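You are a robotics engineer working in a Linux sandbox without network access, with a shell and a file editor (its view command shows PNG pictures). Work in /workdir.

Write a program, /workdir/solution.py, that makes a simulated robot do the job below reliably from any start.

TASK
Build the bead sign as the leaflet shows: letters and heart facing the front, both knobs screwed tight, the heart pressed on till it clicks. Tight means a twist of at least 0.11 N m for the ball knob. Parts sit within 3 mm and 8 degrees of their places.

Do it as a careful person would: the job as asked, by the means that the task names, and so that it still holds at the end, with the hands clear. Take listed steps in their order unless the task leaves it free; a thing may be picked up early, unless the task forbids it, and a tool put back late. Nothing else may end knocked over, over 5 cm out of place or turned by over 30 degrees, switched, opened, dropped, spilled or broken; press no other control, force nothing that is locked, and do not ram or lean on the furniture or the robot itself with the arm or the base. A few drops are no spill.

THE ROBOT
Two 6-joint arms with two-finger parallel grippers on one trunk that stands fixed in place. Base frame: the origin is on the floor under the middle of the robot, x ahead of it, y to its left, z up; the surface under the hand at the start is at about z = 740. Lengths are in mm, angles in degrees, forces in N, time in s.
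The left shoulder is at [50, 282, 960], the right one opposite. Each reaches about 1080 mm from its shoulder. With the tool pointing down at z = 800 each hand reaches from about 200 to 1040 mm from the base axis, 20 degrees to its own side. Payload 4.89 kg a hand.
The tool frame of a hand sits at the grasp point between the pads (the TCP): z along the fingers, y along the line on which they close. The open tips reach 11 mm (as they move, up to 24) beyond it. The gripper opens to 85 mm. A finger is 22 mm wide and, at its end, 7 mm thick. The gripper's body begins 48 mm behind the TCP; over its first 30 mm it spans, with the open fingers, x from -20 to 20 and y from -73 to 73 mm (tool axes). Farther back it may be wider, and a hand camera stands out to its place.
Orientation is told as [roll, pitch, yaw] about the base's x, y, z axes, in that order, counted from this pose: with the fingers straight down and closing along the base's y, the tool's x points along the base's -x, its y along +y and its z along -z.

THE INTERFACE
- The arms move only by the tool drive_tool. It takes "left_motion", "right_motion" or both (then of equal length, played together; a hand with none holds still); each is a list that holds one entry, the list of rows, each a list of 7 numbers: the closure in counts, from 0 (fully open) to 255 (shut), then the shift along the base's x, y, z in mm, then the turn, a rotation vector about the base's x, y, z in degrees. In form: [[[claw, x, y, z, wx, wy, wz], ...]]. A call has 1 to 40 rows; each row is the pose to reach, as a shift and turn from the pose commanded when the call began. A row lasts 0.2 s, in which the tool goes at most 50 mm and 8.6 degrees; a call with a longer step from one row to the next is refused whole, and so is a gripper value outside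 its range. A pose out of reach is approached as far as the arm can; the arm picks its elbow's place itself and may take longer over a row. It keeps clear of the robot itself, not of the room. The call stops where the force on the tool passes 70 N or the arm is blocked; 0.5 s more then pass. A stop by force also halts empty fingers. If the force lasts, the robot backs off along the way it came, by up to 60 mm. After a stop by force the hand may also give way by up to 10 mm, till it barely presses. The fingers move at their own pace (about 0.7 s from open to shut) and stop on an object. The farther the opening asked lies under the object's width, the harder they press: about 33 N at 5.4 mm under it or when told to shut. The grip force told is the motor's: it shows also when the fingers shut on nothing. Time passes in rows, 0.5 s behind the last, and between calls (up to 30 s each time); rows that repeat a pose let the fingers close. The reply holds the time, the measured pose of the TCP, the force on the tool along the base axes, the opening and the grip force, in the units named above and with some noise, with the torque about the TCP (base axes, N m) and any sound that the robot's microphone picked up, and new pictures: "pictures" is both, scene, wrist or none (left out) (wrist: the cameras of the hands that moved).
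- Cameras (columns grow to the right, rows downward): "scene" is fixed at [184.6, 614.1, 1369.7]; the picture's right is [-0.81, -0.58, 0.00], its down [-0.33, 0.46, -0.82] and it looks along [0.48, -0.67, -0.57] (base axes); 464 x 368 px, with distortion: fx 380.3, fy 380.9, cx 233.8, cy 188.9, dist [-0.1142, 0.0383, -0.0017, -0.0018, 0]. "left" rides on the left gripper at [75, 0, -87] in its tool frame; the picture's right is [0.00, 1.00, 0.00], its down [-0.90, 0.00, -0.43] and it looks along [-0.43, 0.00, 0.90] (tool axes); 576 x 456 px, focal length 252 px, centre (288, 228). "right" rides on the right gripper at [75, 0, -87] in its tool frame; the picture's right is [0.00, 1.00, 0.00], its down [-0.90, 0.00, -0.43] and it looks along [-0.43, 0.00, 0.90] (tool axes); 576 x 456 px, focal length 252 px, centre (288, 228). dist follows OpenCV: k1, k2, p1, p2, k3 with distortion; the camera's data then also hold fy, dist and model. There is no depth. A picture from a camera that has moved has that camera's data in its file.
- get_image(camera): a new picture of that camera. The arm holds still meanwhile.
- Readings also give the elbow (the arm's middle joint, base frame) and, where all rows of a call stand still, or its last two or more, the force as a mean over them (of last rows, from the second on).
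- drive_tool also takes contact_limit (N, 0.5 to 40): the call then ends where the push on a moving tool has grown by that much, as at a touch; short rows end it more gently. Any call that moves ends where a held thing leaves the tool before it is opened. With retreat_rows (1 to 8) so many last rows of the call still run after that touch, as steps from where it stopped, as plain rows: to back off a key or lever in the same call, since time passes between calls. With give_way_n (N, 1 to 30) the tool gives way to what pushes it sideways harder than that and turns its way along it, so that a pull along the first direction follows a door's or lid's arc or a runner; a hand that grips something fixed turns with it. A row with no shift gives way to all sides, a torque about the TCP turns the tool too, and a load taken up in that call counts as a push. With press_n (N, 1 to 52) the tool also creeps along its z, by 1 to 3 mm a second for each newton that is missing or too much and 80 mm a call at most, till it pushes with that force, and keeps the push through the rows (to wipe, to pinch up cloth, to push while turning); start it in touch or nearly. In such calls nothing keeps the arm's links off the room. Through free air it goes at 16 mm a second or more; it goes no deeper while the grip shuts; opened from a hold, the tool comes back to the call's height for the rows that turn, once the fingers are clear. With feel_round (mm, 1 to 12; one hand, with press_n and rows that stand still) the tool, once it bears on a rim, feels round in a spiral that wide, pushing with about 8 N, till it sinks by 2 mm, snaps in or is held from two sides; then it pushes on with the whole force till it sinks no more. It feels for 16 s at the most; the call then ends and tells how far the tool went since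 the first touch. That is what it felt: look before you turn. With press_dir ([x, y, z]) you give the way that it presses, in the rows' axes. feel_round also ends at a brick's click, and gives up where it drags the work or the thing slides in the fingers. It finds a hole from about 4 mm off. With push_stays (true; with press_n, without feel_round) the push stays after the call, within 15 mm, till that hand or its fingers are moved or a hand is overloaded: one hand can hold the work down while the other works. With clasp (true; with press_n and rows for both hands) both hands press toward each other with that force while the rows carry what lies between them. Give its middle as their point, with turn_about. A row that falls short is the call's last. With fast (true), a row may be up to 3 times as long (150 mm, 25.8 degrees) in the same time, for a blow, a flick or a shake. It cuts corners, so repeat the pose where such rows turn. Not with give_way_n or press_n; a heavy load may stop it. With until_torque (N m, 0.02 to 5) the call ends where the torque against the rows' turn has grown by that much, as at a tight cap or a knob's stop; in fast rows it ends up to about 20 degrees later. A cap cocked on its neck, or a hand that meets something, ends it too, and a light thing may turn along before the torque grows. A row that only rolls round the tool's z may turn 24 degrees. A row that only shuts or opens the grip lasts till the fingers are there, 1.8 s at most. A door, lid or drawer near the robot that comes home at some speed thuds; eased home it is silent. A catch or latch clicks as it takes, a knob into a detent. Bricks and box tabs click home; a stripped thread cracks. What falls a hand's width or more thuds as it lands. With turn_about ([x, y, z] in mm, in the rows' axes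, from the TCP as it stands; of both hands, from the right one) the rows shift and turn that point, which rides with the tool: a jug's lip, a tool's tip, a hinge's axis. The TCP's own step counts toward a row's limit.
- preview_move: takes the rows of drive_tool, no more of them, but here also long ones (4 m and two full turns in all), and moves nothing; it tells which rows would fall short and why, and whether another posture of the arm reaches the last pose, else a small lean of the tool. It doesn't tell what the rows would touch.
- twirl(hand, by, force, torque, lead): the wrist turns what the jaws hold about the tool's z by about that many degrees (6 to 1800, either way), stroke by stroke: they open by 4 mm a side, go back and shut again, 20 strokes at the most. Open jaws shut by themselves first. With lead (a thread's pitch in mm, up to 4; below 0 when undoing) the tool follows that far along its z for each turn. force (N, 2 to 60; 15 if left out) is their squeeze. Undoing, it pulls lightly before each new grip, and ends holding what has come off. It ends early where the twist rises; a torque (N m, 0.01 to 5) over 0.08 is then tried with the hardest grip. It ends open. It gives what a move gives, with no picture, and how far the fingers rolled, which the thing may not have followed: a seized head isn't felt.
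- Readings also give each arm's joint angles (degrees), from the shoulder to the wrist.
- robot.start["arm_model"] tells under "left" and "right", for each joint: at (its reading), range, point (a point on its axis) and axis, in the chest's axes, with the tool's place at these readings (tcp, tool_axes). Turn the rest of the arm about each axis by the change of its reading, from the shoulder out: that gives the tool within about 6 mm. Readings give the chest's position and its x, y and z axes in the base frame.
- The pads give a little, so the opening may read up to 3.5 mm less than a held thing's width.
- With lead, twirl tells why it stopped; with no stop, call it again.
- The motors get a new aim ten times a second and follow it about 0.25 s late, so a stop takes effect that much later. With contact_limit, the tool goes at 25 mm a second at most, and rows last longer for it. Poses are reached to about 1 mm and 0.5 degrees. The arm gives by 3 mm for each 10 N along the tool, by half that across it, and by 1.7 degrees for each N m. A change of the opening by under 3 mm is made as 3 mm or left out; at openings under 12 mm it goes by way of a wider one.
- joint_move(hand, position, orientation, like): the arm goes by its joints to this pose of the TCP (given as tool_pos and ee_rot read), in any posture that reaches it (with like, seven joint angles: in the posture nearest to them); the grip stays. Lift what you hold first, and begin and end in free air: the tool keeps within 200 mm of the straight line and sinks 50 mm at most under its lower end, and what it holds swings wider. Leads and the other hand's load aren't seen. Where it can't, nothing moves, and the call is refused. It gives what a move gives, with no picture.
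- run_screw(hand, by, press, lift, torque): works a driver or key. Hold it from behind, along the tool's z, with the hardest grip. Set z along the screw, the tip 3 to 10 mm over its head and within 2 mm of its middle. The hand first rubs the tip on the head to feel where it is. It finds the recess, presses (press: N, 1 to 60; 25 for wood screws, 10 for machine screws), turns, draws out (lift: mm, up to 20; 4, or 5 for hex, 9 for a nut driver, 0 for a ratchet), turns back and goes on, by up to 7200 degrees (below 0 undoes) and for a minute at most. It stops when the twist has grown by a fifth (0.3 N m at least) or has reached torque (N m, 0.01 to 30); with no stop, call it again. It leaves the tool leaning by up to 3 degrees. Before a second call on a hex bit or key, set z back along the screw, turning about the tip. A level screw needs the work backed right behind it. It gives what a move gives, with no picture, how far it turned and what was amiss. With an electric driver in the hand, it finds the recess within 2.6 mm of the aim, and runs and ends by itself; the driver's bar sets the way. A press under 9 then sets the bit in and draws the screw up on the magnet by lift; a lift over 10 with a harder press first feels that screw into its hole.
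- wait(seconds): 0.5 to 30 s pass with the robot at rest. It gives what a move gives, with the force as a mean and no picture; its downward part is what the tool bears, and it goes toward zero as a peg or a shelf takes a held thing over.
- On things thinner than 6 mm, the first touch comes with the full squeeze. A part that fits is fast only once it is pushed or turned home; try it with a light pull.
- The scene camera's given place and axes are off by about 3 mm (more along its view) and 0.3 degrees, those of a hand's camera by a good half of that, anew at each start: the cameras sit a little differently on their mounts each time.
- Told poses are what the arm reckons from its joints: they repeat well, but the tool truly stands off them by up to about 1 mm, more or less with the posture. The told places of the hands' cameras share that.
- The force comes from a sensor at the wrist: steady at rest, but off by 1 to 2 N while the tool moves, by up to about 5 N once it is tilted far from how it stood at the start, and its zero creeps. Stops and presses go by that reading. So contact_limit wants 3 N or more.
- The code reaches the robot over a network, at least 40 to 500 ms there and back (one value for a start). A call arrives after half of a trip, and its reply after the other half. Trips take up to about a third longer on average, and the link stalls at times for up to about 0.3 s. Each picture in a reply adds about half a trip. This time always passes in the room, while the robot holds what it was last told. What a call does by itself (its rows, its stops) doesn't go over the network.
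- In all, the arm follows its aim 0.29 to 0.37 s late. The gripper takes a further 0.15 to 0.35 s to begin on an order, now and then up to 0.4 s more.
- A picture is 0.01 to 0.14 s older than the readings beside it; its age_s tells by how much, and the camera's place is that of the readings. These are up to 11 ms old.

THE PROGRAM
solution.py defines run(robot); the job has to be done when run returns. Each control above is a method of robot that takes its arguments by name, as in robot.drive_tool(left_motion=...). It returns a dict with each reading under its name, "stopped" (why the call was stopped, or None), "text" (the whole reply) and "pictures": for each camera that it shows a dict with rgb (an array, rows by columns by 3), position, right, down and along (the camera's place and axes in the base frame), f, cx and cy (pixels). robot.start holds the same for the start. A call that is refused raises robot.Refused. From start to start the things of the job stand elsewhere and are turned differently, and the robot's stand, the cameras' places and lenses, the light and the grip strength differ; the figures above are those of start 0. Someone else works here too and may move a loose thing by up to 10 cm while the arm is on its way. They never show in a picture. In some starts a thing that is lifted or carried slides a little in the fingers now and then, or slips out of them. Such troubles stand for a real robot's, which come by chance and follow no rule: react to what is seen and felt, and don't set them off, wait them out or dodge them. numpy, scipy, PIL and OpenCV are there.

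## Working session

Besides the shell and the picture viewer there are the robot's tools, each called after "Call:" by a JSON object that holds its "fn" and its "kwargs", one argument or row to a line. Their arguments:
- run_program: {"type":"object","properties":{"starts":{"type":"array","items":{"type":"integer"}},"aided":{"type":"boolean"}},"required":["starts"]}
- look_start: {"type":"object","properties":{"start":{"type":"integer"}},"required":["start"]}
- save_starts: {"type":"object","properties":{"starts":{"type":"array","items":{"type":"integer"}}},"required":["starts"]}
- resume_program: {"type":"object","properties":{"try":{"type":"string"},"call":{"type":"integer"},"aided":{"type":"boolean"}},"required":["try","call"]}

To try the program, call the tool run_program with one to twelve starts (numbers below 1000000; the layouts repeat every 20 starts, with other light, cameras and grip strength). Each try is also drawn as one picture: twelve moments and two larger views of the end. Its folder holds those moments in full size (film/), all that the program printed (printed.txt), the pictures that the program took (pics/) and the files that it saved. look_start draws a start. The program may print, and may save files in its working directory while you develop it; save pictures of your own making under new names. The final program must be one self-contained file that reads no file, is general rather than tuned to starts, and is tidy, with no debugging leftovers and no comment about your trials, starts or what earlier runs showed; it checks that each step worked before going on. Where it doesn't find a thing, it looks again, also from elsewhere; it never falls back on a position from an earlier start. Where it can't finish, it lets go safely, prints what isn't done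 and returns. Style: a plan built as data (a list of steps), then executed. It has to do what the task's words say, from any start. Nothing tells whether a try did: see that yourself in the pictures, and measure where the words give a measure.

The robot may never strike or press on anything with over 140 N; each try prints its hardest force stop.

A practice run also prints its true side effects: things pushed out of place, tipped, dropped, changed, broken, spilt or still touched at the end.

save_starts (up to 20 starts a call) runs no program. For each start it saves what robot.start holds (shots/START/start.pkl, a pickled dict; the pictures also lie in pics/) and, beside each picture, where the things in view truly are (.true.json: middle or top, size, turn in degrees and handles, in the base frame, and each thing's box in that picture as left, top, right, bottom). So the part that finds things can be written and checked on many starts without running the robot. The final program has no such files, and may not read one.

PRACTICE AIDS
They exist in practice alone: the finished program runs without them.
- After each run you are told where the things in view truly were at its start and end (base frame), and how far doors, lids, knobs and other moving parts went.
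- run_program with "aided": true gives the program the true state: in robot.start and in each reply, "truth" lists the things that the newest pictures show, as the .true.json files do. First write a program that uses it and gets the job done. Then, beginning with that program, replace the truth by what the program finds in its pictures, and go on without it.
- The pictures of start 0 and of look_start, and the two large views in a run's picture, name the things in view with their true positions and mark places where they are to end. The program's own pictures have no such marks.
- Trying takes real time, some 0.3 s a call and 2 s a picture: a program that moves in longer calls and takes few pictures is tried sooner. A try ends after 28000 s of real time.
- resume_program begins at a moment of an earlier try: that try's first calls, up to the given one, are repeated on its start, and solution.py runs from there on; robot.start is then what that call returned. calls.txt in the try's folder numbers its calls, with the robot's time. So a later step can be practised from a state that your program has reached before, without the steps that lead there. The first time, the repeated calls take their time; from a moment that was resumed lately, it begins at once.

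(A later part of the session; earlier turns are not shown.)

```bash
cd /workdir; sed -n 1,370p src/c_job.py
```

```text
# ---------------------------------------------------------------- choosing grasps

STANDOFF = Pose([0, 0, -60])


@dataclass
class Move:
    """A way to carry a part: it is taken at pick and held at grip (tool frame) on its way to goal."""
    cost: float = math.inf
    hand: Hand = None
    pick: Pose = None
    grip: Pose = None
    goal: Pose = None


def alike(thing):
    """All poses that mean the same for a part."""
    spins = {BEAD: range(0, 360, 15), KNOB: range(0, 360, 15), RAIL: (0, 180), HEART: (0, 180)}
    flips = (0, 180) if thing.shape is BEAD or thing.kind == "O block" and thing.pose.tilt > 10 else (0,)
    return [Pose(thing.pose.p, thing.pose.R @ turn([0, flip, 0]) @ turn([0, 0, spin]))
            for flip in flips for spin in spins.get(thing.shape, (0,))]


def turned_like(thing, pose):
    """Of the poses with the same outline as a block's or the base's, the one nearest to another."""
    return min((thing.pose @ Pose([0, 0, 0], way) for way in WAYS[thing.shape]), key=lambda own: apart(own, pose)[1])


def grasps(shape, pose, axes, pitches):
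    """Tool poses with the fingers closing along those of the part's axes that are level."""
    for closing in (sign * pose.R[:, axis] for axis in axes for sign in (1, -1)):
        if abs(closing[2]) > 0.1:
            continue
        for pitch in pitches:
            R = facing(bearing(closing) - 90, pitch)
            aside = np.clip(-10 * R[2, 0], -5, 5)     # toward the pads' lower corner
            depth = (pose.p[2] - TABLE - 2.5 - (11 - abs(aside)) * abs(R[2, 0])) / -R[2, 2]
            yield Pose(pose.p - R @ (aside, 0, tip_reach(shape.width) - min(shape.bite, depth)), R)


def approach_opening(shape):
    return round(shape.width + 16)


# ---------------------------------------------------------------- what stands where

SURVEY = [("right", 540, -260), ("right", 760, -260), ("right", 760, -60), ("right", 580, -40),
          ("left", 560, 200), ("left", 740, 200)]
SURVEY_HEIGHT = 1060

# How likely a tap ends so, by how far hole and tip are apart.
NEARLY_IN, ON_THE_RIM = ((0.3, 0.7, 1.3, 2.2), (0.1, 1, 1, 0.03)), ((0.3, 0.7, 1.2, 1.6), (0.02, 0.1, 0.8, 1))


class Bench:
    """The two hands and what they have seen."""

    def __init__(self, robot):
        self.robot = robot
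        self.hands = {side: Hand(robot, side) for side in ("left", "right")}
        self.room = Room()
        self.base = None
        self.loose = []     # parts on the table
        self.built = []     # parts on the base, posed in its frame
        self.begun = None   # the latest step whose part has been over the base
        self.outlooks = []  # poses from which sides were looked at
        self.heart_home = False
        self.chance = np.random.default_rng(0)

    def mounted(self):
        return [self.base.pose(solid) for thing in self.built for solid in thing.solids()]

    def solids(self, without=None):
        solids = [solid for thing in self.loose if thing is not without for solid in thing.solids()]
        if self.base and self.base is not without:
            solids += self.base.solids() + [self.base.pose(rod) for rod in RODS] + self.mounted()
        return solids

    def space(self, without=None):
        return Space(self.room, self.solids(without))

    def send_home(self, hand):
        if apart(hand.aim, hand.home)[0] > 20:
            hand.overfly(hand.home)

    def make_way_for(self, hand):
        for other in self.hands.values():
            if other is not hand:
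                self.send_home(other)

    def bring(self, hand, tool):
        self.make_way_for(hand)
        hand.travel(tool, self.space())

    # ---- looking

    def look(self, hand):
        """Takes a picture and brings the list of loose parts up to date."""
        view = hand.picture()
        hidden = view.paint(self.mounted() + hand.load())
        for new in detect(view):
            if new.shape is BASE:
                self.enter_base(new, hand.load())
            elif not view.lookup(hidden, view.project(new.pose.p)):
                self.enter(new)
        for thing in list(self.loose):
            if thing.view is not view and not view.lookup(hidden, view.project(thing.pose.p)):
                self.recheck(thing, view)
        for thing in self.loose:
            near = np.linalg.norm(thing.pose.p - view.eye.p) < 240
            if thing.view is view and thing.shape in WAYS and (near or thing.shape is BLOCK and not thing.read):
                screens = [Screen(solid) for solid in self.solids(thing) + hand.load()]
                (read_sides if thing.shape is BLOCK else read_round)(view, thing, screens)
        if self.base and not self.base.read:
            read_sides(view, self.base, [Screen(solid) for solid in self.solids(self.base)])
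        return view

    def enter_base(self, new, load):
        """Once it is known, the base counts as moved only if its edges clearly say so."""
        if not self.base:
            self.base = new
        elif np.linalg.norm(new.pose.p - self.base.pose.p) > 8 or abs(wrap(new.pose.yaw - self.base.pose.yaw, 180)) > 4:
            self.refit_base(new.view, turned_like(new, self.base.pose), load)

    def refit_base(self, view, guess, load):
        def agreement(pose, slack, spans):
            parts = [pose(solid) for thing in self.built for solid in thing.solids()]
            return fit([view], "base", pose, slack, spans, screens=parts + load)

        _, before = agreement(self.base.pose, (0.7, 0.7, 0.4, 0.03, 0.03, 0.3), (2, 2))
        pose, agreeing = agreement(guess, ON_TABLE, (8, 5, 3, 2, 2))
        if agreeing > max(0.65, before + 0.2):
            self.base.pose = pose

    def enter(self, new):
        self.loose = [old for old in self.loose if old.kind == new.kind or apart(old.pose, new.pose)[0] > 14]
        same = [thing for thing in self.loose if thing.kind == new.kind]
        for old in same:
            if np.linalg.norm(old.pose.p - new.pose.p) < 14:
                if new.shape is BLOCK:
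                    new.pose = turned_like(new, old.pose)
                    if apart(new.pose, old.pose)[1] > 12:
                        old.read, old.ways = False, None
                elif not new.shape.period:
                    new.pose = new.shape.resting(new.pose.p, old.pose.R)
                old.pose, old.score, old.view = new.pose, new.score, new.view
                return
        self.loose.append(new)
        missing = KINDS[new.kind][2] - sum(thing.kind == new.kind for thing in self.built)
        if len(same) >= missing:
            self.forget(min(same + [new], key=lambda thing: (thing.view is new.view, thing.score)))

    def forget(self, thing):
        self.loose = [other for other in self.loose if other is not thing]

    def recheck(self, thing, view):
        """For a part that wasn't made out where it is believed to be."""
        core = thing.pose(0.5 * thing.shape.points)
        if view.share(core, "table") > 0.6:
            self.forget(thing)
        elif view.share(core, KINDS[thing.kind][1]) > 0.6:
            pose, agreeing = fit([view], thing.kind, thing.pose, ON_TABLE, screens=self.solids(thing))
            if agreeing > 0.55:
                thing.pose, thing.view = pose, view

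    def sweep(self, enough, yaws):
        """Looks over the table from above until it has seen enough."""
        for yaw, (side, x, y) in itertools.product(yaws, SURVEY):
            if enough():
                return
            hand = self.hands[side]
            self.make_way_for(hand)
            hand.set_fingers(WIDE)
            hand.overfly(hand.within_reach(Pose([x, y, SURVEY_HEIGHT], facing(yaw, 10))))
            view = self.look(hand)
            self.room.carve(view, self.solids())

    def survey(self):
        self.sweep(lambda: False, (0,))
        self.sweep(lambda: self.base, (60, -60))
        if not self.base:
            raise Setback("the base is not to be seen")

    def calibrate(self, side):
        """Learns how a hand's camera sits on its mount, from views all round the base."""
        hand, views = self.hands[side], []
        self.make_way_for(hand)
        centre = hand.within_reach(Pose([*self.base.pose.p[:2], 1040], facing(0)))
        for yaw, z in ((-135, 1040), (-90, 965), (-30, 1040), (30, 965), (90, 1040), (135, 965)):
            self.bring(hand, Pose([*centre.p[:2], z], facing(hand.heading(centre) + yaw)))
            views.append(self.look(hand))
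        pose, agreeing = fit(views, "base", self.base.pose, ON_TABLE, (8, 5, 3, 2, 2, 2), calibrate=True)
        if agreeing < 0.6:
            hand.camera.mount, self.base = CAMERA_MOUNT, None
            self.survey()
            raise Setback("the pictures of the base disagree")
        self.base.pose = pose

    def face(self, point, sides, depth, screens):
        """Brings a camera before one of the sides of something: one that is easy to see, and not as before."""
        space, screens, looks = self.space(), [Screen(solid) for solid in screens], []
        for side, hand, askew, pitch, height in itertools.product(
                sides, self.hands.values(), (0, -30, 30), (-25, -10), (120, 180)):
            middle = point + depth * side
            tool = Pose(middle + height * UP, facing(bearing(-side) + askew, pitch))
            cost = hand.strain(tool, WIDE, space) + hand.effort(tool) + abs(askew) / 30 + pitch / 10 + height / 100
            corners = middle + np.array([15 * (i * np.cross(side, UP) + j * UP) for i in (-1, 1) for j in (-1, 1)])
            cost += 5 * any(screen.hides(tool(CAMERA_MOUNT.p), corners).any() for screen in screens)
            cost += sum(2 * np.less(apart(tool, old), (70, 50)).all() for old in self.outlooks[-8:])
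            looks.append((cost + self.chance.random(), hand, tool))
        cost, hand, tool = min(looks, key=lambda look: look[0])
        if math.isinf(cost):
            raise Setback("no camera can be brought there")
        self.outlooks.append(tool)
        hand.set_fingers(WIDE)
        self.bring(hand, tool)
        return hand

    def read(self, thing):
        """Looks at one more side of a part; tells whether it was made out."""
        point, depth = np.array([*thing.pose.p[:2], TABLE + 20]), 45 if thing.shape is BASE else 21
        return self.look(self.face(point, telling_sides(thing), depth, self.solids(thing))) is thing.view

    def read_base(self):
        for _ in range(6):
            if self.base.read:
                return
            self.read(self.base)
        raise Setback("the hearts on the base are not to be seen")

    def find(self, kind):
        def candidates():
            return [thing for thing in self.loose if thing.kind == kind]

        self.sweep(candidates, (0, 60, -60))
        if not candidates():
            raise Setback(f"no {kind} is to be seen")
        return min(candidates(), key=lambda thing: np.linalg.norm(thing.pose.p - self.base.pose.p))

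    # ---- fetching

    def best_move(self, thing, goals, around, at_goal, headroom, steepest, axes=(1,)):
        """The least awkward way to take a part to one of the goals, each of which has a cost of its own."""
        best, opening = Move(), approach_opening(thing.shape)
        pitches = range(-50, 51, 10) if steepest > 10 else (0,)
        for hand, pose in itertools.product(self.hands.values(), alike(thing)):
            for pick in grasps(thing.shape, pose, axes, pitches):
                grip, cost = pick.inverse() @ pose, None
                for goal, extra in goals:
                    place = goal @ grip.inverse()
                    if lean(place) > steepest or abs(place.R[2, 1]) > 0.1:
                        continue
                    if cost is None:
                        cost = hand.effort(pick) + lean(pick) / 15 + (lean(pick) / 30) ** 2 + max(
                            hand.strain(tool, opening, around) for tool in (pick, pick @ STANDOFF))
                    if cost + extra < best.cost:
                        total = cost + extra + (lean(place) / 45) ** 2 + max(
                            hand.strain(tool, opening, at_goal) for tool in (place, place.shifted(headroom * UP)))
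                        if total < best.cost:
                            best = Move(total, hand, pick, grip, goal)
        return best

    def free_spot(self, space, shape):
        """Finds a place well inside the table, in easy reach of both hands and far from everything.

        Returns a function that gives the pose of a part just above it, by its yaw and the way it lies.
        """
        x, y = np.meshgrid(GRID_X, GRID_Y, indexing="ij")
        size = np.linalg.norm(shape.points[:, :2], axis=1).max()
        inland = CELL * cv2.distanceTransform((self.room.height == 0).astype(np.uint8), cv2.DIST_L2, 5)
        worth = (np.minimum(space.distance[0] - size, 65) + np.minimum(space.distance[4], 150) / 3
                 + 3 * np.minimum(inland - size, 55) - np.hypot(x - 560, y) / 8 + 6 * self.chance.random(x.shape))
        xy = x.flat[worth.argmax()], y.flat[worth.argmax()]
        return lambda yaw, R: shape.resting(xy, turn([0, 0, yaw]) @ R).shifted(6 * UP)

    def choose(self, thing, step):
        """The move that takes a part to its seat, or else to a place where it is better to take.

        A part that has tipped over is stood up there, if need be in several goes.
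        """
        shape, seat = thing.shape, self.base.pose @ step.seat
        around, bare = self.space(thing), Space(self.room)

        def direct(part):
            return self.best_move(part, [(seat, 0)], around, bare, step.hover, 75 if shape is HEART else 5)

        def relay(part, goals):
            return self.best_move(part, goals, around, around, 60, 55, (0, 1) if shape is BLOCK else (1,))

        def priced(ways, onward):
            goals = [spot(yaw, R) for yaw in range(0, 360, 45) for R in ways]
            return [(goal, 3 + min(onward(Thing(thing.kind, goal.shifted(-6 * UP))).cost, 30)) for goal in goals]

        move = direct(thing)
        if move.cost < 8:
            return move, True
        spot = self.free_spot(around, shape)
        standing = priced([HEART_LYING if shape is HEART else np.eye(3)], direct)
        options = [move, relay(thing, standing)]
        if options[1].cost > 14 and shape in WAYS and thing.pose.tilt > 10:
            ways = [thing.pose.R, turn([0, 90, 0]), turn([-90, 0, 0])]
            options.append(relay(thing, priced(ways, lambda part: relay(part, standing))))
            if not shape.period:    # any grip will do to get a round part out into the open
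                extra = 10 if around.gaps(thing.pose.p[None], 0.0)[0] < 40 else 60
                options.append(relay(Thing(thing.kind, Pose(thing.pose.p)), [(goal, extra) for goal, _ in standing]))
        best = min(options, key=lambda option: option.cost)
        if math.isinf(best.cost):
            raise Setback(f"the {thing.kind} is out of reach")
        return best, best is move

    def grasp(self, thing, move):
        hand = move.hand
        hand.set_fingers(approach_opening(thing.shape))
        if np.greater(apart(hand.aim, move.pick @ STANDOFF), (15, 16)).any():
            self.bring(hand, move.pick @ STANDOFF)
        hand.move(move.pick @ STANDOFF)
        self.forget(thing)
        if hand.feel(move.pick, 7) and apart(hand.pose, move.pick)[0] > 2.5:
            hand.rise(60)
            raise Setback(f"the fingers met something on their way to the {thing.kind}")
        hand.set_fingers(0)
        if not -5 < hand.width - thing.shape.width < 2:
            hand.release()
            hand.rise(60)
            raise Setback(f"the fingers missed the {thing.kind}")
        hand.held = Thing(thing.kind, move.grip.shifted((0, 0, hand.pose.p[2] - move.pick.p[2])))
        hand.rise(55)

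    def put_down(self, hand, goal):
        """Lets go only once the table is felt."""
        tool = goal @ hand.held.pose.inverse()
        self.bring(hand, tool.shifted(50 * UP))
        hand.move(tool.shifted(16 * UP))
        if not hand.feel(tool.shifted(-16 * UP), 3, 2):
            raise Setback(f"no table was felt under the {hand.held.kind}")
        thing = Thing(hand.held.kind, hand.held.shape.resting(goal.p, goal.R))
        self.loose.append(thing)
        hand.release()
        hand.move(hand.aim @ STANDOFF)
        return thing

    def fetch(self, step):
        """Picks up a part for a step, from a fresh close look, and returns the hand that holds it."""
        for hand in self.hands.values():
            if hand.held and hand.held.kind == step.kind:
                return hand
        view, side_looks, approaches = None, 0, 0
        for _ in range(40):
            thing = self.find(step.kind)
            fresh = view is not None and thing.view is view
            unclear = thing.shape is BLOCK or not thing.shape.period and fresh and side_looks < 3
            if unclear and not thing.read and telling_sides(thing):
                side_looks += 1
                if not self.read(thing) and side_looks % 3 == 0:
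                    self.forget(thing)
                continue
            move, direct = self.choose(thing, step)
            hand, above = move.hand, move.pick @ STANDOFF
            if not fresh or approaches < 4 and np.greater(apart(hand.aim, above), (15, 16)).any():
                approaches += 1
                hand.set_fingers(approach_opening(thing.shape))
                self.bring(hand, above)
                view = self.look(hand)
                if thing.view is not view:
                    self.forget(thing)
                continue
            self.grasp(thing, move)
            if direct:
```

```bash
cd /workdir; sed -n 371,700p src/c_job.py
```

```text
                return hand
            moved, side_looks, approaches = self.put_down(hand, move.goal), 0, 0
            if thing.shape is BLOCK and thing.read and max(thing.pose.tilt, move.goal.tilt) < 10:
                moved.read, moved.ways = True, thing.ways
        raise Setback(f"the {step.kind} could not be picked up")

    # ---- mounting

    def sight_base(self, hand, view):
        """Fits the base anew; returns its pose as this picture has it. Few edges tell its place lengthwise."""
        pose, agreeing = fit([view], "base", self.base.pose, (0.15, 1.5, 0.2, 0.05, 0.05, 1), (3, 2.5, 2, 2),
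                             screens=self.mounted() + hand.load(), axes=self.base.pose.R)
        if agreeing < 0.4:
            raise Setback("the base is not where it was")
        self.base.pose = BASE.resting(pose.p, turn([0, 0, pose.yaw]))
        return pose

    def sight_load(self, hand, view):
        """Measures how the held part sits; it may have slid or tipped in the fingers."""
        held, axes = hand.held, view.tool.R
        start = view.tool @ held.pose
        pose, agreeing = fit([view], held.kind, start, (2, 0.5, 0.25, 0.3, 0.5, 0.3), (4, 3, 2, 2), axes=axes)
        tip = 0.01 if held.shape is KNOB else 6
        slack, bar = (4, 2, 4, tip, tip, tip if held.shape.period else 0.01), agreeing + 0.1
        tilts = [(0, 0, 0)] + [(x, y, 0) for x in (-7, 7) for y in (-7, 7) if held.shape is not KNOB]
        for drop, tilt in itertools.product((0, 5, 10), tilts) if bar < 1 else ():
            guess = Pose(start.p - drop * UP, turn(axes @ tilt) @ start.R)
            slid, score = fit([view], held.kind, guess, slack, (7, 5, 3, 2, 2), axes=axes)
            if score > max(bar, 0.7) and (abs((slid.p - start.p) @ axes[:, 2]) > 2.5 or apart(slid, start)[1] > 3.5):
                pose, agreeing, bar = slid, score, score
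        if agreeing < 0.45 or held.shape is KNOB and apart(pose, start)[0] > 3:
            raise Setback(f"the {held.kind} sits askew in the fingers")
        held.pose = view.tool.inverse() @ pose

    def sight_crown(self, hand, view):
        """The base's pose as told by the rail, its peg and the knobs, seen from the side."""
        rail = Pose([0, 0, RAIL_LEVEL + RAIL.foot])
        pose, agreeing = fit([view], "crown", self.base.pose @ rail, (2, 2, 1.5, 0.1, 0.1, 0.7), screens=hand.load())
        if agreeing < 0.3:
            raise Setback("the rail is not where it was")
        return pose @ rail.inverse()

    def line_up(self, hand, step):
        """Measures the base and the held part in one picture; returns the part's seat."""
        shape = hand.held.shape
        tool = self.base.pose @ step.seat @ hand.held.pose.inverse()
        aside = {RAIL: (0, -45 * np.sign(tool.R[0, 1]), 0), BLOCK: (-18, 0, 0)}.get(shape, (0, 0, 0))
        self.bring(hand, tool.shifted(step.hover * UP + tool.R @ aside))
        self.begun = step
        view = hand.picture()
        self.sight_load(hand, view)
        seat = (self.sight_crown if shape is HEART else self.sight_base)(hand, view) @ step.seat
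        return Pose(seat(step.entry * UP) - step.entry * UP, (self.base.pose @ step.seat).R)

    def tap(self, hand, tool, entry, depth):
        """Lowers the held part gently from above a tip; returns how far it went on."""
        hand.move(tool.shifted((entry + 4) * UP))
        hand.feel(tool.shifted((entry - depth - 2.5) * UP), 4, 1.5)
        return tool.p[2] + entry - hand.pose.p[2]

    def engage(self, hand, seat, entry, depth):
        """Taps the held part on the tips below it, at the likeliest place each time, till it goes on by depth.

        Returns the tool's pose at the seat as found.
        """
        held = hand.held
        play = {BEAD: 1.4, HEART: 2.0}.get(held.shape, 1.0)
        holes = np.array([(x, 0, -held.shape.foot) for x in (ROD_X[::3] if held.shape is RAIL else [0])])
        errors = play * self.chance.standard_t(4, (2000, 3)) * (0.7, 0.7, 0.2 if held.shape is RAIL else 0)
        errors[0] = 0
        guesses = [Pose(seat.p + (x, y, 0), turn([0, 0, twist]) @ seat.R) for x, y, twist in errors]
        spots = np.array([guess(holes)[:, :2] for guess in guesses])
        fits = np.linalg.norm(spots[:400, None] - spots, axis=3).max(axis=2) < 0.6 * play
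        taps, best = [], 0
        for _ in range(14):
            tool = guesses[best] @ held.pose.inverse()
            sunk = self.tap(hand, tool, entry, depth)
            if sunk > depth:
                return tool
            miss = np.linalg.norm(spots - (hand.pose @ held.pose)(holes)[:, :2], axis=2).max(axis=1) / play
            taps.append((sunk, miss))
            rim = min(2, *(sunk for sunk, _ in taps))
            belief = np.prod([np.interp(miss, *(NEARLY_IN if sunk > rim + 1.2 else ON_THE_RIM)) for sunk, miss in taps], 0)
            best = (fits @ belief).argmax()
            hand.rise(sunk + 2)
        raise Setback(f"the {held.kind} would not go on")

    def is_on(self, hand, step):
        """Looks whether a part is in its place, and if so counts it as built."""
        part, seat = Thing(step.kind, step.seat), self.base.pose @ step.seat
        self.built = [thing for thing in self.built if thing.pose is not step.seat]
        screens = self.mounted()
        self.built.append(part)
        view = self.look(hand)
        pose, agreeing = fit([view], step.kind, seat, (1, 1, 5, 0.3, 0.3, 5), screens=screens)
        coloured = view.share(pose(0.6 * part.shape.probes), KINDS[step.kind][1])
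        if not (agreeing > 0.45 and coloured > 0.65 and apart(pose, seat)[0] < 9):
            self.built.remove(part)
        return part in self.built

    def check_on(self, hand, step):
        if not self.is_on(hand, step):
            raise Setback(f"the {step.kind} is not in its place")

    def came_on(self, step):
        """After a setback over the base: whether the part, which no hand holds any more, is on all the same."""
        if self.begun is not step or any(hand.held for hand in self.hands.values()):
            return False
        sides = [sign * self.base.pose.R @ FRONT for sign in (1, -1)]
        return any(self.is_on(self.face(self.base.pose(step.seat.p), sides, 21, ()), step) for _ in range(2))

    def reach_over(self, pose, spins, opening):
        """Brings the better placed hand, pointing down, above a pose; returns it with the tool's pose there."""
        space = Space(self.room)
        ways = [(hand, Pose(pose.p, facing(pose.yaw + spin))) for hand in self.hands.values() for spin in spins]
        hand, tool = min(ways, key=lambda way: way[0].strain(way[1], opening, space) + way[0].effort(way[1]))
        self.bring(hand, tool.shifted(50 * UP))
        hand.set_fingers(opening)
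        return hand, tool

    def thread(self, step):
        """Slides a bead, a block or the rail down its rods as far as the hand can follow."""
        if self.came_on(step):
            return
        hand = self.fetch(step)
        tool = self.engage(hand, self.line_up(hand, step), step.entry, 11)
        palm_clear = TABLE + step.tip - 43 - tool.p[2]
        end = tool.shifted(max(palm_clear, -1) * UP)
        for _ in range(5):
            if not hand.feel(end, 6) or hand.pose.p[2] < end.p[2] + 3.5:
                break
            end = end.shifted((hand.pose.p - end.p + 0.2 * hand.force) * (1, 1, 0))
        hand.release()
        hand.move(tool.shifted(step.hover * UP))
        self.check_on(hand, step)

    def start_knob(self, step):
        """A knob drops only a little onto its rod, so the tip's height is first felt beside the hole."""
        hand = self.fetch(step)
        seat = self.line_up(hand, step)
        beside = seat @ hand.held.pose.inverse() @ Pose([0, 4.5, 0])
        entry = step.entry - self.tap(hand, beside, step.entry, 3)
        hand.rise(3)
        return hand, self.engage(hand, seat, entry, 1.3)

    def screw_on(self, step):
        """Turns a knob till it is tight; takes it off again if it binds too soon."""
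        if self.came_on(step):
            above = self.base.pose @ step.seat @ Pose((tip_reach(KNOB.width) - KNOB.bite + 3) * UP)
            hand, tool = self.reach_over(above, range(0, 360, 30), approach_opening(KNOB))
            hand.feel(tool, 6)
        else:
            hand, tool = self.start_knob(step)
        knob, turned, stop = hand.held, 0.0, ""
        while turned < 3600 and not stop:
            more, stop = hand.twirl(1440, KNOB_TORQUE)
            turned += more if stop else max(more, 360)
            hand.move(Pose([*tool.p[:2], hand.aim.p[2]], facing(hand.aim.yaw + 180)))
        bound = knob and "twist" in stop and turned < 1200
        if bound:
            hand.twirl(-turned - 360, 2 * KNOB_TORQUE)
            hand.set_fingers(0)
            if not hand.feel(hand.aim.shifted(10 * UP), 4, 1):
                hand.held = knob
                raise Setback("the knob ran on askew")
        hand.set_fingers(approach_opening(KNOB))
        hand.rise(40)
        if bound or "torque" not in stop:
            raise Setback(f"the knob did not come tight: {stop}")
        self.check_on(hand, step)

    def set_on(self, step):
        """Sets the heart on its peg. A hard push would slide the fingers down its lobes, and pull it off."""
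        if self.came_on(step):
            return
        hand = self.fetch(step)
        seat, hand.heard = self.line_up(hand, step), ""
        tool = self.engage(hand, seat, step.entry, 8)
        if not hand.clicked():
            hand.feel(tool.shifted(-2 * UP), 6, 0.7)
        self.heart_home = hand.clicked()
        hand.release()
        hand.move(hand.aim @ STANDOFF)
        self.check_on(hand, step)

    def press_home(self, step):
        """Presses on the heart from above, a finger on each lobe, harder and harder till it clicks."""
        if self.heart_home:
            return
        hand, tool = self.reach_over(self.base.pose @ step.seat @ Pose((14 + tip_reach(17)) * UP), (0, 180), 17)
        hand.move(tool.shifted(8 * UP))
        hand.heard = ""
        if hand.feel(tool.shifted(-4 * UP), 3, 1.5):
            for force in (15, 25, 38, 52):
                if not hand.clicked():
                    hand.drive([hand.aim] * 5, press_n=force)
        self.heart_home = hand.clicked()
        hand.rise(50)
        if not self.heart_home:
            raise Setback("the heart did not click")

    def clear_hands(self):
        for hand in self.hands.values():
            self.send_home(hand)

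    # ---- after a setback

    def set_aside(self, hand):
        """Puts a held part back on the table, the way up that it lay."""
        shape, now = hand.held.shape, hand.aim @ hand.held.pose
        space = self.space()
        spot = self.free_spot(space, shape)
        lying = [HEART_LYING, HEART_LYING @ turn([0, 0, 180])] if shape is HEART else [
            min(WAYS[BLOCK], key=lambda way: -way[2] @ now.R[2])]
        goals = [spot(yaw, R) for yaw in range(0, 360, 20) for R in lying]
        grip = hand.held.pose.inverse()
        self.put_down(hand, min(goals, key=lambda goal: hand.strain(goal @ grip, approach_opening(shape), space)
                                + hand.effort(goal @ grip) + lean(goal @ grip) / 30))

    def recover(self, attempt):
        """Backs the hands off, and looks where a lost part has gone and whether the base has moved."""
        for hand in self.hands.values():
            if hand.aim.p[2] < TABLE + 240:
                with contextlib.suppress(Setback):
                    hand.rise(TABLE + 240 - hand.aim.p[2])
        for hand in self.hands.values():
            if hand.held and attempt % 2 == 0:
                self.set_aside(hand)
        hand = max(self.hands.values(), key=lambda hand: apart(hand.aim, hand.home)[0])
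        if not hand.held:
            hand.set_fingers(WIDE)
            self.look(hand)
        if self.base:
            self.bring(hand, hand.within_reach(Pose([*self.base.pose.p[:2], SURVEY_HEIGHT], facing(0, 10))))
            self.refit_base(self.look(hand), self.base.pose, hand.load())

    def let_go(self):
        for hand in self.hands.values():
            for action in (self.set_aside, self.send_home):
                if hand.held or action == self.send_home:
                    with contextlib.suppress(Setback, self.robot.Refused):
                        action(hand)


# ---------------------------------------------------------------- the plan

@dataclass
class Seat:
    """A part's place on the base: its underside at (x, 0, z), on a rod or peg that ends at tip."""
    kind: str
    x: float
    z: float
    tip: float
    yaw: float = 0.0

    def seat(self):
        return Pose([self.x, 0, self.z + KINDS[self.kind][0].foot], turn([0, 0, self.yaw]))

    @property
    def entry(self):
        """How far above its seat the part meets the tip."""
        return self.tip - self.z

    @property
    def hover(self):
        return max(ROD_TOP) + 25 - self.z


def row(kinds, z):
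    return [(Bench.thread, Seat(kind, x, z, tip)) for kind, x, tip in zip(kinds, ROD_X, ROD_TOP)]


HEART_SEAT = Seat("heart", 0, TOP_LEVEL, TOP_LEVEL + PEG_HEIGHT, 90)

PLAN = [
    (Bench.survey,),
    (Bench.calibrate, "left"),
    (Bench.calibrate, "right"),
    (Bench.read_base,),
    *row(("red bead", "beige bead", "beige bead", "red bead"), BASE_HEIGHT),
    *row(("L block", "O block", "V block", "E block"), BASE_HEIGHT + BEAD_HEIGHT),
    *row(("pink bead", "white bead", "white bead", "pink bead"), BASE_HEIGHT + BEAD_HEIGHT + BLOCK_SIZE),
    (Bench.thread, Seat("rail", 0, RAIL_LEVEL, ROD_TOP[0])),
    (Bench.screw_on, Seat("knob", ROD_X[0], TOP_LEVEL, ROD_TOP[0])),
    (Bench.screw_on, Seat("knob", ROD_X[3], TOP_LEVEL, ROD_TOP[3])),
    (Bench.set_on, HEART_SEAT),
    (Bench.press_home, HEART_SEAT),
    (Bench.clear_hands,),
]


ATTEMPTS = 5


def carry_out(bench, action, *arguments):
    """Tries a step a few times; tells whether it worked."""
    for attempt in range(ATTEMPTS):
        try:
            if attempt:
                bench.recover(attempt)
            action(bench, *arguments)
            return True
        except (Setback, bench.robot.Refused) as trouble:
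            print(f"Setback: {trouble}")
    return False


def describe(action, *arguments):
    return " ".join([action.__name__.replace("_", " "), *(getattr(what, "kind", what) for what in arguments)])


def run(robot):
    bench = Bench(robot)
    for number, step in enumerate(PLAN):
        if not carry_out(bench, *step):
            bench.let_go()
            print("Not done:", "; ".join(describe(*rest) for rest in PLAN[number:]))
            return
    print("The sign is built.")
```

```bash
cd /workdir; sed -n 1,260p src/a_vision.py; cat dev/hooks.py dev/x5.py dev/lg.sh; ls runs | tail -12
```

```text
"""Builds the bead-and-block sign.

Everything is found with the hand cameras: colour blobs are matched to solid models of the
parts, and the models' edges are then fitted to the picture. Units: mm, degrees, N.
"""
import contextlib
import functools
import itertools
import math
from dataclasses import dataclass, field

import cv2
import numpy as np
from scipy.spatial import ConvexHull
from scipy.spatial.distance import cdist
from scipy.spatial.transform import Rotation

# ---------------------------------------------------------------- the kit

TABLE = 740.0
BASE_HEIGHT, BEAD_HEIGHT, BLOCK_SIZE, RAIL_HEIGHT, PEG_HEIGHT = 38.0, 22.0, 42.0, 14.0, 14.0
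ROD_X = (-99.0, -33.0, 33.0, 99.0)          # left to right, seen from the front
ROD_TOP = (147.0, 139.0, 139.0, 147.0)      # above the table
RAIL_LEVEL = BASE_HEIGHT + 2 * BEAD_HEIGHT + BLOCK_SIZE + 1
TOP_LEVEL = RAIL_LEVEL + RAIL_HEIGHT
THREAD_PITCH, KNOB_TORQUE = 1.0, 0.2        # mm, N m
UP = np.array([0.0, 0.0, 1.0])


# ---------------------------------------------------------------- geometry

def turn(vector):
    return Rotation.from_rotvec(np.asarray(vector, float), degrees=True).as_matrix()


def turn_vector(matrix):
    return Rotation.from_matrix(matrix).as_rotvec(degrees=True)


def unit(vector):
    return vector / max(np.linalg.norm(vector), 1e-9)


def bearing(vector):
    return math.degrees(math.atan2(vector[1], vector[0]))


def wrap(angle, period=360.0):
    return (angle + period / 2) % period - period / 2


def angle_between(a, b):
    return math.degrees(math.acos(np.clip(unit(a) @ unit(b), -1, 1)))


@dataclass(eq=False)
class Pose:
    p: np.ndarray
    R: np.ndarray = field(default_factory=lambda: np.eye(3))

    def __post_init__(self):
        self.p = np.array(self.p, float)

    def __matmul__(self, other):
        return Pose(self.p + self.R @ other.p, self.R @ other.R)

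    def __call__(self, points):
        return np.asarray(points, float) @ self.R.T + self.p

    def inverse(self):
        return Pose(-self.R.T @ self.p, self.R.T)

    def shifted(self, shift):
        return Pose(self.p + shift, self.R)

    @property
    def yaw(self):
        return bearing(self.R[:, 0])

    @property
    def tilt(self):
        return angle_between(self.R[:, 2], UP)


# ---------------------------------------------------------------- solid models

def box(x, y, z0, z1):
    return np.array([[i * x, j * y, k] for i in (-1, 1) for j in (-1, 1) for k in (z0, z1)], float)


def ring(radius, z, x=0.0, count=32):
    a = np.linspace(0, 2 * np.pi, count, endpoint=False)
    return np.column_stack([x + radius * np.cos(a), radius * np.sin(a), np.full(count, float(z))])


def lathe(profile, x=0.0):
    return np.vstack([ring(radius, z, x) for radius, z in profile])


def ball(radius, z0, z1, rings):
    a = np.linspace(math.asin(z0 / radius), math.asin(z1 / radius), rings)
    return lathe(zip(radius * np.cos(a), radius * np.sin(a)))


def lobe(side):
    outline = np.vstack([ring(14.0, 0, 11.8 * side)[:, :2], [[0, -32.2]]])
    return np.array([[x, y, z] for y, z in outline for x in (-6.0, 6.0)])


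@dataclass(eq=False)
class Shape:
    """Convex solids of the part's colour, with holes and pins. The origin is where it is gripped."""
    solids: list
    foot: float                                 # how far the underside lies below the origin
    width: float                                # between the fingers
    bite: float                                 # how far the finger tips should reach past the origin
    period: float = 0.0                         # turn about z after which it looks the same; 0: round
    holes: list = field(default_factory=list)   # rim points and the way that the mouth faces
    pins: list = field(default_factory=list)

    def __post_init__(self):
        self.points = np.vstack(self.solids)
        self.faces = []     # of a box: corners and normal
        if len(self.points) == 8:
            self.faces = [(self.points[self.points @ normal == (self.points @ normal).max()], normal)
                          for normal in np.vstack([np.eye(3), -np.eye(3)])]
        low, high = self.points.min(axis=0), self.points.max(axis=0)
        spans = [np.linspace(a, b, 2 + int((b - a) / 12)) for a, b in zip(low, high)]
        self.probes = np.stack(np.meshgrid(*spans), axis=-1).reshape(-1, 3)

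    def resting(self, xy, R):
        height = self.foot if R[2, 2] > 0.99 else -(self.points @ R[2]).min()
        return Pose([xy[0], xy[1], TABLE + height], R)


def bore(radius, z0, z1, x=0.0):
    return [(ring(radius, z0, x, 16), -UP), (ring(radius, z1, x, 16), UP)]


BEAD = Shape([ball(13.5, -11, 11, 11)], 11.0, 27.0, 8.0, holes=bore(3.5, -10, 10))
KNOB = Shape([lathe([(10.5, -13), (14, -8), (15, -1.5), (14, 5.5), (11.3, 10.3), (6.3, 14), (1.5, 15)])],
             13.0, 30.0, 8.0, holes=[(ring(3.5, -13, 0, 16), -UP)])
BLOCK = Shape([box(21, 21, -21, 21)], 21.0, 42.0, -3.0, 90.0, bore(3.5, -21, 21))
RAIL = Shape([box(125, 16, -7, 7)], 7.0, 32.0, 5.0, 180.0, [hole for x in ROD_X for hole in bore(3.7, -7, 7, x)])
PEG = lathe([(3, 7), (3, 18), (2.2, 20.2), (0.8, 21)])
CROWN = Shape(RAIL.solids, 7.0, 32.0, 5.0, 180.0,   # the rail with its peg and both knobs
              pins=[PEG] + [KNOB.points + (x, 0, 20) for x in ROD_X[::3]])
HEART = Shape([lobe(-1), lobe(1), lathe([(13.0, -42), (12.7, -33.5), (7.2, -24.3)])], 42.0, 51.6, 6.0,
              360.0, [(ring(3.6, -42, 0, 16), -UP)])
RODS = [lathe([(3, BASE_HEIGHT), (3, top - taper), (end, top + 0.7)], x)
        for x, top, taper, end in zip(ROD_X, ROD_TOP, (0.5, 3, 3, 0.5), (2.1, 1.3, 1.3, 2.1))]
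BASE = Shape([box(150, 45, 2, BASE_HEIGHT)], 0.0, 90.0, 0.0, 180.0, pins=RODS)

KINDS = {   # name: shape, colour, how many
    "base": (BASE, "brown", 1), "rail": (RAIL, "brown", 1), "heart": (HEART, "red", 1),
    "knob": (KNOB, "black", 2), "crown": (CROWN, "brown", 0),
    "red bead": (BEAD, "red", 2), "beige bead": (BEAD, "beige", 2),
    "pink bead": (BEAD, "pink", 2), "white bead": (BEAD, "white", 2),
    "L block": (BLOCK, "red", 1), "O block": (BLOCK, "white", 1),
    "V block": (BLOCK, "pink", 1), "E block": (BLOCK, "grey", 1),
}

# Hues as log(R/G), log(B/G), counted from the hue of the teal table top.
HUES = {"table": (0.0, 0.0), "blue": (0.12, 0.22), "plain": (0.26, 0.0), "beige": (0.39, -0.26),
        "brown": (0.64, -0.33), "pink": (0.61, 0.11), "red": (1.25, 0.16)}
HUE_INDEX = {name: i for i, name in enumerate(HUES)}
HUE_INDEX.update(white=HUE_INDEX["plain"], grey=HUE_INDEX["plain"], black=HUE_INDEX["plain"])


# ---------------------------------------------------------------- pictures

CAMERA_AXES = turn([0, -25.5, 0]) @ turn([0, 0, 90])
CAMERA_MOUNT = Pose([75, 0, -87], CAMERA_AXES)


def tip_reach(opening):
    """How far the finger tips stand beyond the TCP."""
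    return float(np.interp(opening, [0, 18, 28, 41, 51, 68, 85], [24.3, 24.1, 23.6, 22.5, 20.8, 16.7, 10.9]))


def gripper_solids(opening):
    """The gripper as convex solids in the tool frame."""
    tip, half = tip_reach(opening), opening / 2

    def slab(x, side, corners):
        return np.array([[i * x, side * y, z] for i in (-1, 1) for y, z in corners])

    solids = [box(20, 20, -70, -52), lathe([(38, -66), (38, -100)])]
    for side in (-1, 1):
        knuckle = (half + 33, tip - 52)
        solids += [slab(11, side, [(half, tip), (half + 7, tip), (half + 7, tip - 38), (half, tip - 38)]),
                   slab(8, side, [(half + 7, tip - 8), (half + 12, tip - 10), (half + 14, tip - 38),
                                  (half + 7, tip - 38)]),
                   slab(19, side, [(half + 2, tip - 42), (half + 13, tip - 42), (20, -80), (8, -80)]),
                   slab(14, side, [(half + 10, tip - 43), (knuckle[0], tip - 45), knuckle,
                                   (half / 3 + 55, -85), (20, -85)])]
    return solids


@dataclass(eq=False)
class Camera:
    """What is learnt about a hand's camera while the job runs."""
    mount: Pose = field(default_factory=lambda: CAMERA_MOUNT)
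    table_hue: np.ndarray = None


class Screen:
    """A convex solid, a little enlarged, that hides what lies behind it."""

    def __init__(self, solid):
        self.solid, self.middle = solid, solid.mean(axis=0)
        self.radius = np.linalg.norm(solid - self.middle, axis=1).max() + 2

    def planes(self):
        return np.unique(ConvexHull(self.solid).equations.round(4), axis=0) - (0, 0, 0, 1.2)

    def hides(self, eye, points):
        passing = np.linalg.norm(np.cross(points - eye, self.middle - eye), axis=1)
        if not np.any(passing < self.radius * np.linalg.norm(points - eye, axis=1)):
            return np.zeros(len(points), bool)
        normals, offsets = self.planes[:, :3], self.planes[:, 3]
        rates = (points - eye) @ normals.T + 1e-9
        crossings = -(normals @ eye + offsets) / rates
        enters = np.where(rates < 0, crossings, 0).max(axis=1, initial=0)
        return enters < np.where(rates > 0, crossings, 1).min(axis=1, initial=1)


class View:
    """One picture of a hand's camera, with its pixels sorted by hue."""

    def __init__(self, picture, tcp, opening, camera):
        axes = np.column_stack([picture["right"], picture["down"], picture["along"]])
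        self.tool = Pose(tcp, turn(turn_vector(axes @ CAMERA_AXES.T)))
        self.camera = camera
        self.focal = picture["f"]
        self.centre = np.array([picture["cx"], picture["cy"]]) - 0.5
        self.rgb = np.asarray(picture["rgb"], np.float32)[..., :3]
        self.size = self.rgb.shape[:2]

        hidden = self.paint([self.tool(solid) for solid in gripper_solids(opening)])
        hidden[[0, -1]] = hidden[:, [0, -1]] = 1
        self.margin = cv2.distanceTransform(1 - hidden, cv2.DIST_L2, 3)

        logs = np.log(cv2.GaussianBlur(self.rgb, (0, 0), 0.9) + 4)
        self.light = logs[..., 1]
        hue = logs[..., [0, 2]] - logs[..., [1]]
        if camera.table_hue is None:
            teal = (hue[..., 0] < -0.11) & (np.abs(hue[..., 1]) < 0.14) & (self.light > 3.6)
            camera.table_hue = np.median(hue[teal], axis=0)
        hue -= camera.table_hue
        self.whiteness = self.light - 5 * hue[..., 1]   # the white parts are warm, the grey one bluish
        self.hues = np.argmin([np.hypot(hue[..., 0] - a, hue[..., 1] - b) for a, b in HUES.values()], axis=0)

    @property
    def eye(self):
        return self.tool @ self.camera.mount

    def project(self, points):
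        local = self.eye.inverse()(points)

# ================= DEV HOOKS (not in the final build)
import pickle as _pk, time as _tm, traceback as _tb, sys as _sys, os as _os
np.set_printoptions(precision=1, suppress=True, linewidth=200)
_LOG = open('log.txt', 'w'); _S = dict(calls=0, n=0, truth={}, clock=0, t0=_tm.process_time())
def L(*a):
    print(*a, file=_LOG, flush=True)
def _ps(p):
    e = Rotation.from_matrix(p.R).as_euler('xyz', degrees=True); return f'{p.p} r{e}'
def _ts(p):
    e = Rotation.from_matrix(p.R @ DOWN).as_euler('xyz', degrees=True); return f'{p.p} r{e}'
class _Proxy:
    def __init__(s, r): s._r = r; s.start = r.start; s.Refused = r.Refused
    def __getattr__(s, name):
        def call(**kw):
            _S['calls'] += 1
            rep = getattr(s._r, name)(**kw); _S['clock'] = rep.get('clock', _S['clock']); _S['rep'] = rep
            side = kw.get('hand') or ('left' if 'left_motion' in kw else 'right')
            opts = {k: v for k, v in kw.items() if 'motion' not in k}
            rows = kw.get(side + '_motion', [[]])[0]
            extra = [l for l in rep['text'].split('\n') if l and not l.startswith(('clock', 'left_', 'right_', 'chest', 'left joints', 'right joints'))]
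            if name == 'preview_move':
                if 'short' in rep['text']: L('   !! PREVIEW', rep['text'][:200])
            elif side + '_tool_pos' in rep:
                L(f"   #{_S['calls']} t{_S['clock']:.0f} {name[:5]} {side[0]} n{len(rows)} {opts or ''} p{np.array(rep[side+'_tool_pos'])} r{np.array(rep[side+'_ee_rot'])} F{np.array(rep[side+'_contact_force'])} Tz{rep[side+'_ft_torque'][2]:.3f} w{rep[side+'_gripper_width']}", ' | '.join(extra)[:400])
            if rep.get('truth'): _S['tr'] = rep['truth']
            return rep
        return call
_pic = Hand.picture
def _picture(self):
    v = _pic(self); _S['n'] += 1; v.n = _S['n']; rep = _S['rep']
    _pk.dump(dict(pic={k: x for k, x in rep['pictures'][self.side].items()}, tcp=self.pose.p, w=self.width, side=self.side, mount=(self.camera.mount.p, self.camera.mount.R), hue=self.camera.table_hue, truth=rep.get('truth')), open(f'v{v.n:03d}.pkl', 'wb'))
    L(f'   view {v.n}')
    return v
Hand.picture = _picture
_fit = fit; _FITS = []
def fit(views, kind, pose, slack, *a, **kw):
    out, ag = _fit(views, kind, pose, slack, *a, **kw)
    who = _sys._getframe(1).f_code.co_name
    if who not in ('detect', 'match_blob', 'recheck', 'read_round') and not (who == 'sight_load' and slack[0] > 3):
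        ax = kw.get('axes'); ax = np.eye(3) if ax is None else ax
        L(f'   fit[{who}] {kind} v{getattr(views[-1],"n",0)} ag {ag:.2f} d{np.round((out.p-pose.p)@ax,2).tolist()} w{np.round(turn_vector(out.R@pose.R.T)@ax,2).tolist()} -> {_ps(out)}')
        _FITS.append((getattr(views[-1], 'n', 0), kind, out.p, out.R, who)); _pk.dump(_FITS, open('fits.pkl', 'wb'))
        if kw.get('calibrate'):
            d = CAMERA_MOUNT.inverse() @ views[0].camera.mount; L('   mount', np.round(d.p, 2).tolist(), np.round(turn_vector(d.R), 2).tolist())
    return out, ag
def _wrap(name, show=None):
    f = getattr(Bench, name)
    def g(self, *a, **k):
        r = f(self, *a, **k)
        L(' ', name, show(self, a, r) if show else '')
        return r
    g.__name__ = name; setattr(Bench, name, g)
_wrap('choose', lambda b, a, r: f'{a[0].kind} {_ps(a[0].pose)} cost {r[0].cost:.1f} {r[0].hand.side} pick {_ts(r[0].pick)} direct {r[1]}')
_wrap('line_up', lambda b, a, r: f'{_ps(r)} held {_ps(a[0].held.pose)}')
_wrap('look', lambda b, a, r: ' '.join(f"{t.kind.replace(' bead','').replace(' block','')}{'+' if t.read else len(t.ways) if t.ways else ''}{'(t%.0f)' % t.pose.tilt if t.pose.tilt > 10 and t.shape is not HEART else ''}" for t in b.loose if t.view is r) + f' /{len(b.loose)}')
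_NM={'sign base':'base','top rail':'rail','ball knob':'knob','red letter block':'L block','white letter block':'O block','pink letter block':'V block','grey letter block':'E block','heart topper':'heart'}
def _true(kind, p):
    c = [t for t in _S.get('tr') or [] if _NM.get(t['name'], t['name'].replace(' sign', '')) == kind]
    return min(c, key=lambda t: np.linalg.norm(t['centre'] - p), default=None)
_sl = Bench.sight_load
def _sight_load(self, hand, view):
    w = view.tool @ hand.held.pose; c = w({'rail': (0, 0, 7), 'heart': (0, 0, -14), 'knob': (0, 0, 1)}.get(hand.held.kind, (0, 0, 0))); t = _true(hand.held.kind, c)
    if t: L(f"   TRUE held {hand.held.kind} d{np.round((t['centre'] - c) @ view.tool.R, 1).tolist()} tilt {t['tilt']} yaw {t['yaw']} w{hand.width}")
    old = hand.held.pose; _sl(self, hand, view); d = apart(old, hand.held.pose)
    if d[0] > 3 or d[1] > 3: L(f'   SLID {hand.held.kind} {hand.held.pose.p - old.p} {turn_vector(hand.held.pose.R @ old.R.T)}'); print('slid', hand.held.kind, np.array(d))
Bench.sight_load = _sight_load
_tap = Bench.tap
def _tp(self, hand, tool, entry, depth):
    r = _tap(self, hand, tool, entry, depth); L(f'   TAP {hand.held.kind} {(hand.pose @ hand.held.pose).p[:2]} sunk {r:.1f}'); _S['taps'] = _S.get('taps', 0) + 1
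    return r
Bench.tap = _tp
_si = Setback.__init__
def _sinit(self, *a):
    _si(self, *a); L('!! SETBACK', *a); _S.setdefault('setbacks', []).append(f"#{_S['calls']} {a[0][:70]}")
Setback.__init__ = _sinit
def _dump(b):
    P = lambda p: (p.p, p.R); T = lambda t: t and (t.kind, P(t.pose), t.score, t.read)
    return dict(hh=b.heart_home, hands={s: (P(h.camera.mount), h.camera.table_hue, h.opening, P(h.aim), T(h.held)) for s, h in b.hands.items()}, room=b.room.height.astype('f2'), base=T(b.base), loose=[T(t) for t in b.loose], built=[T(t) for t in b.built])
def _restore(b, d):
    T = lambda t: t and Thing(t[0], Pose(*t[1]), t[2], read=t[3], ways=[np.eye(3)] if t[3] else None)
    for s, (m, hue, op, aim, held) in d['hands'].items():
        h = b.hands[s]; h.camera.mount = Pose(*m); h.camera.table_hue = hue; h.opening = op; h.aim = Pose(*aim); h.held = T(held)
    b.heart_home = d.get('hh', False); b.room.height = d['room'].astype(float); b.base = T(d['base']); b.loose = [T(t) for t in d['loose']]; b.built = [T(t) for t in d['built']]
def _step(i, action):
    def g(b, *a):
        _S['b'] = b
        _pk.dump(_dump(b), open(f"state_{i:02d}_{_S['calls']}.pkl", 'wb'))
        L(f"== step {i} {action.__name__} {a} call {_S['calls']} t{_S['clock']:.0f}")
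        return action(b, *a)
    g.__name__ = action.__name__; g.__doc__ = action.__doc__
    return g
_run = run
def run(robot):
    global PLAN
    PLAN = [(_step(i, s[0]), *s[1:]) for i, s in enumerate(PLAN)][_FIRST:_LAST]
    if _STATE:
        import base64, zlib
        init = Bench.__init__
        def init2(self, r):
            init(self, r); _restore(self, _pk.loads(zlib.decompress(base64.b64decode(_STATE))))
        Bench.__init__ = init2; _S['calls'] = _CALL
    try:
        _run(_Proxy(robot))
    except Exception:
        L(_tb.format_exc()); print(_tb.format_exc()[-300:])
    print('calls', _S['calls'], 'clock', _S['clock'], 'cpu', round(_tm.process_time() - _S['t0']), 'taps', _S.get('taps'))

# deliberate drops for testing
_DROPS = {}
_lu = Bench.line_up
def _line_up(self, hand, step):
    key = (step.kind, step.x)
    if key not in _DROPS and step.kind.split()[0] in _WHICH:
        _DROPS[key] = 1
        rng = np.random.default_rng(int(abs(hand.aim.p[0] * 100)))
        x, y = np.meshgrid(GRID_X, GRID_Y, indexing='ij'); sp = self.space()
        inland = CELL * cv2.distanceTransform((self.room.height == 0).astype(np.uint8), cv2.DIST_L2, 5)
        worth = np.minimum(inland, 150) + 2 * np.minimum(sp.distance[0], 130 if hand.held.shape is RAIL else 60) - np.hypot(x - 600, y - 150 * hand.outward) / 6 + rng.random(x.shape) * 10
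        spot = Pose([x.flat[worth.argmax()], y.flat[worth.argmax()], 0])
        flat = hand.held.shape is RAIL
        tool = Pose([*spot.p[:2], TABLE + rng.uniform(110, 170)], facing(hand.aim.yaw + 180, rng.uniform(5, 15) if flat else rng.uniform(30, 48) * rng.choice([-1, 1])))
        self.bring(hand, tool)
        hand.opening = 70; hand.held, kind = None, hand.held.kind
        hand.drive([hand.aim] * 4)
        raise Setback(f'TEST drop {kind}')
    return _lu(self, hand, step)
_line_up.__name__ = 'line_up'
Bench.line_up = _line_up
_WHICH = ('O', 'V', 'E', 'rail', 'knob', 'heart')
#!/bin/bash
# lg.sh RUN [pattern] : filtered log
grep -E "${2:-fit|mount|like|==|choose|line_up|contact|!!|twirl|Error|File}" /workdir/runs/$1/log.txt | cut -c1-${3:-190}
020_start6
020_start7
020_start9
021_start2
022_start10
022_start9
023_start12
023_start14
023_start15
024_start14
024_start16
024_start18
```

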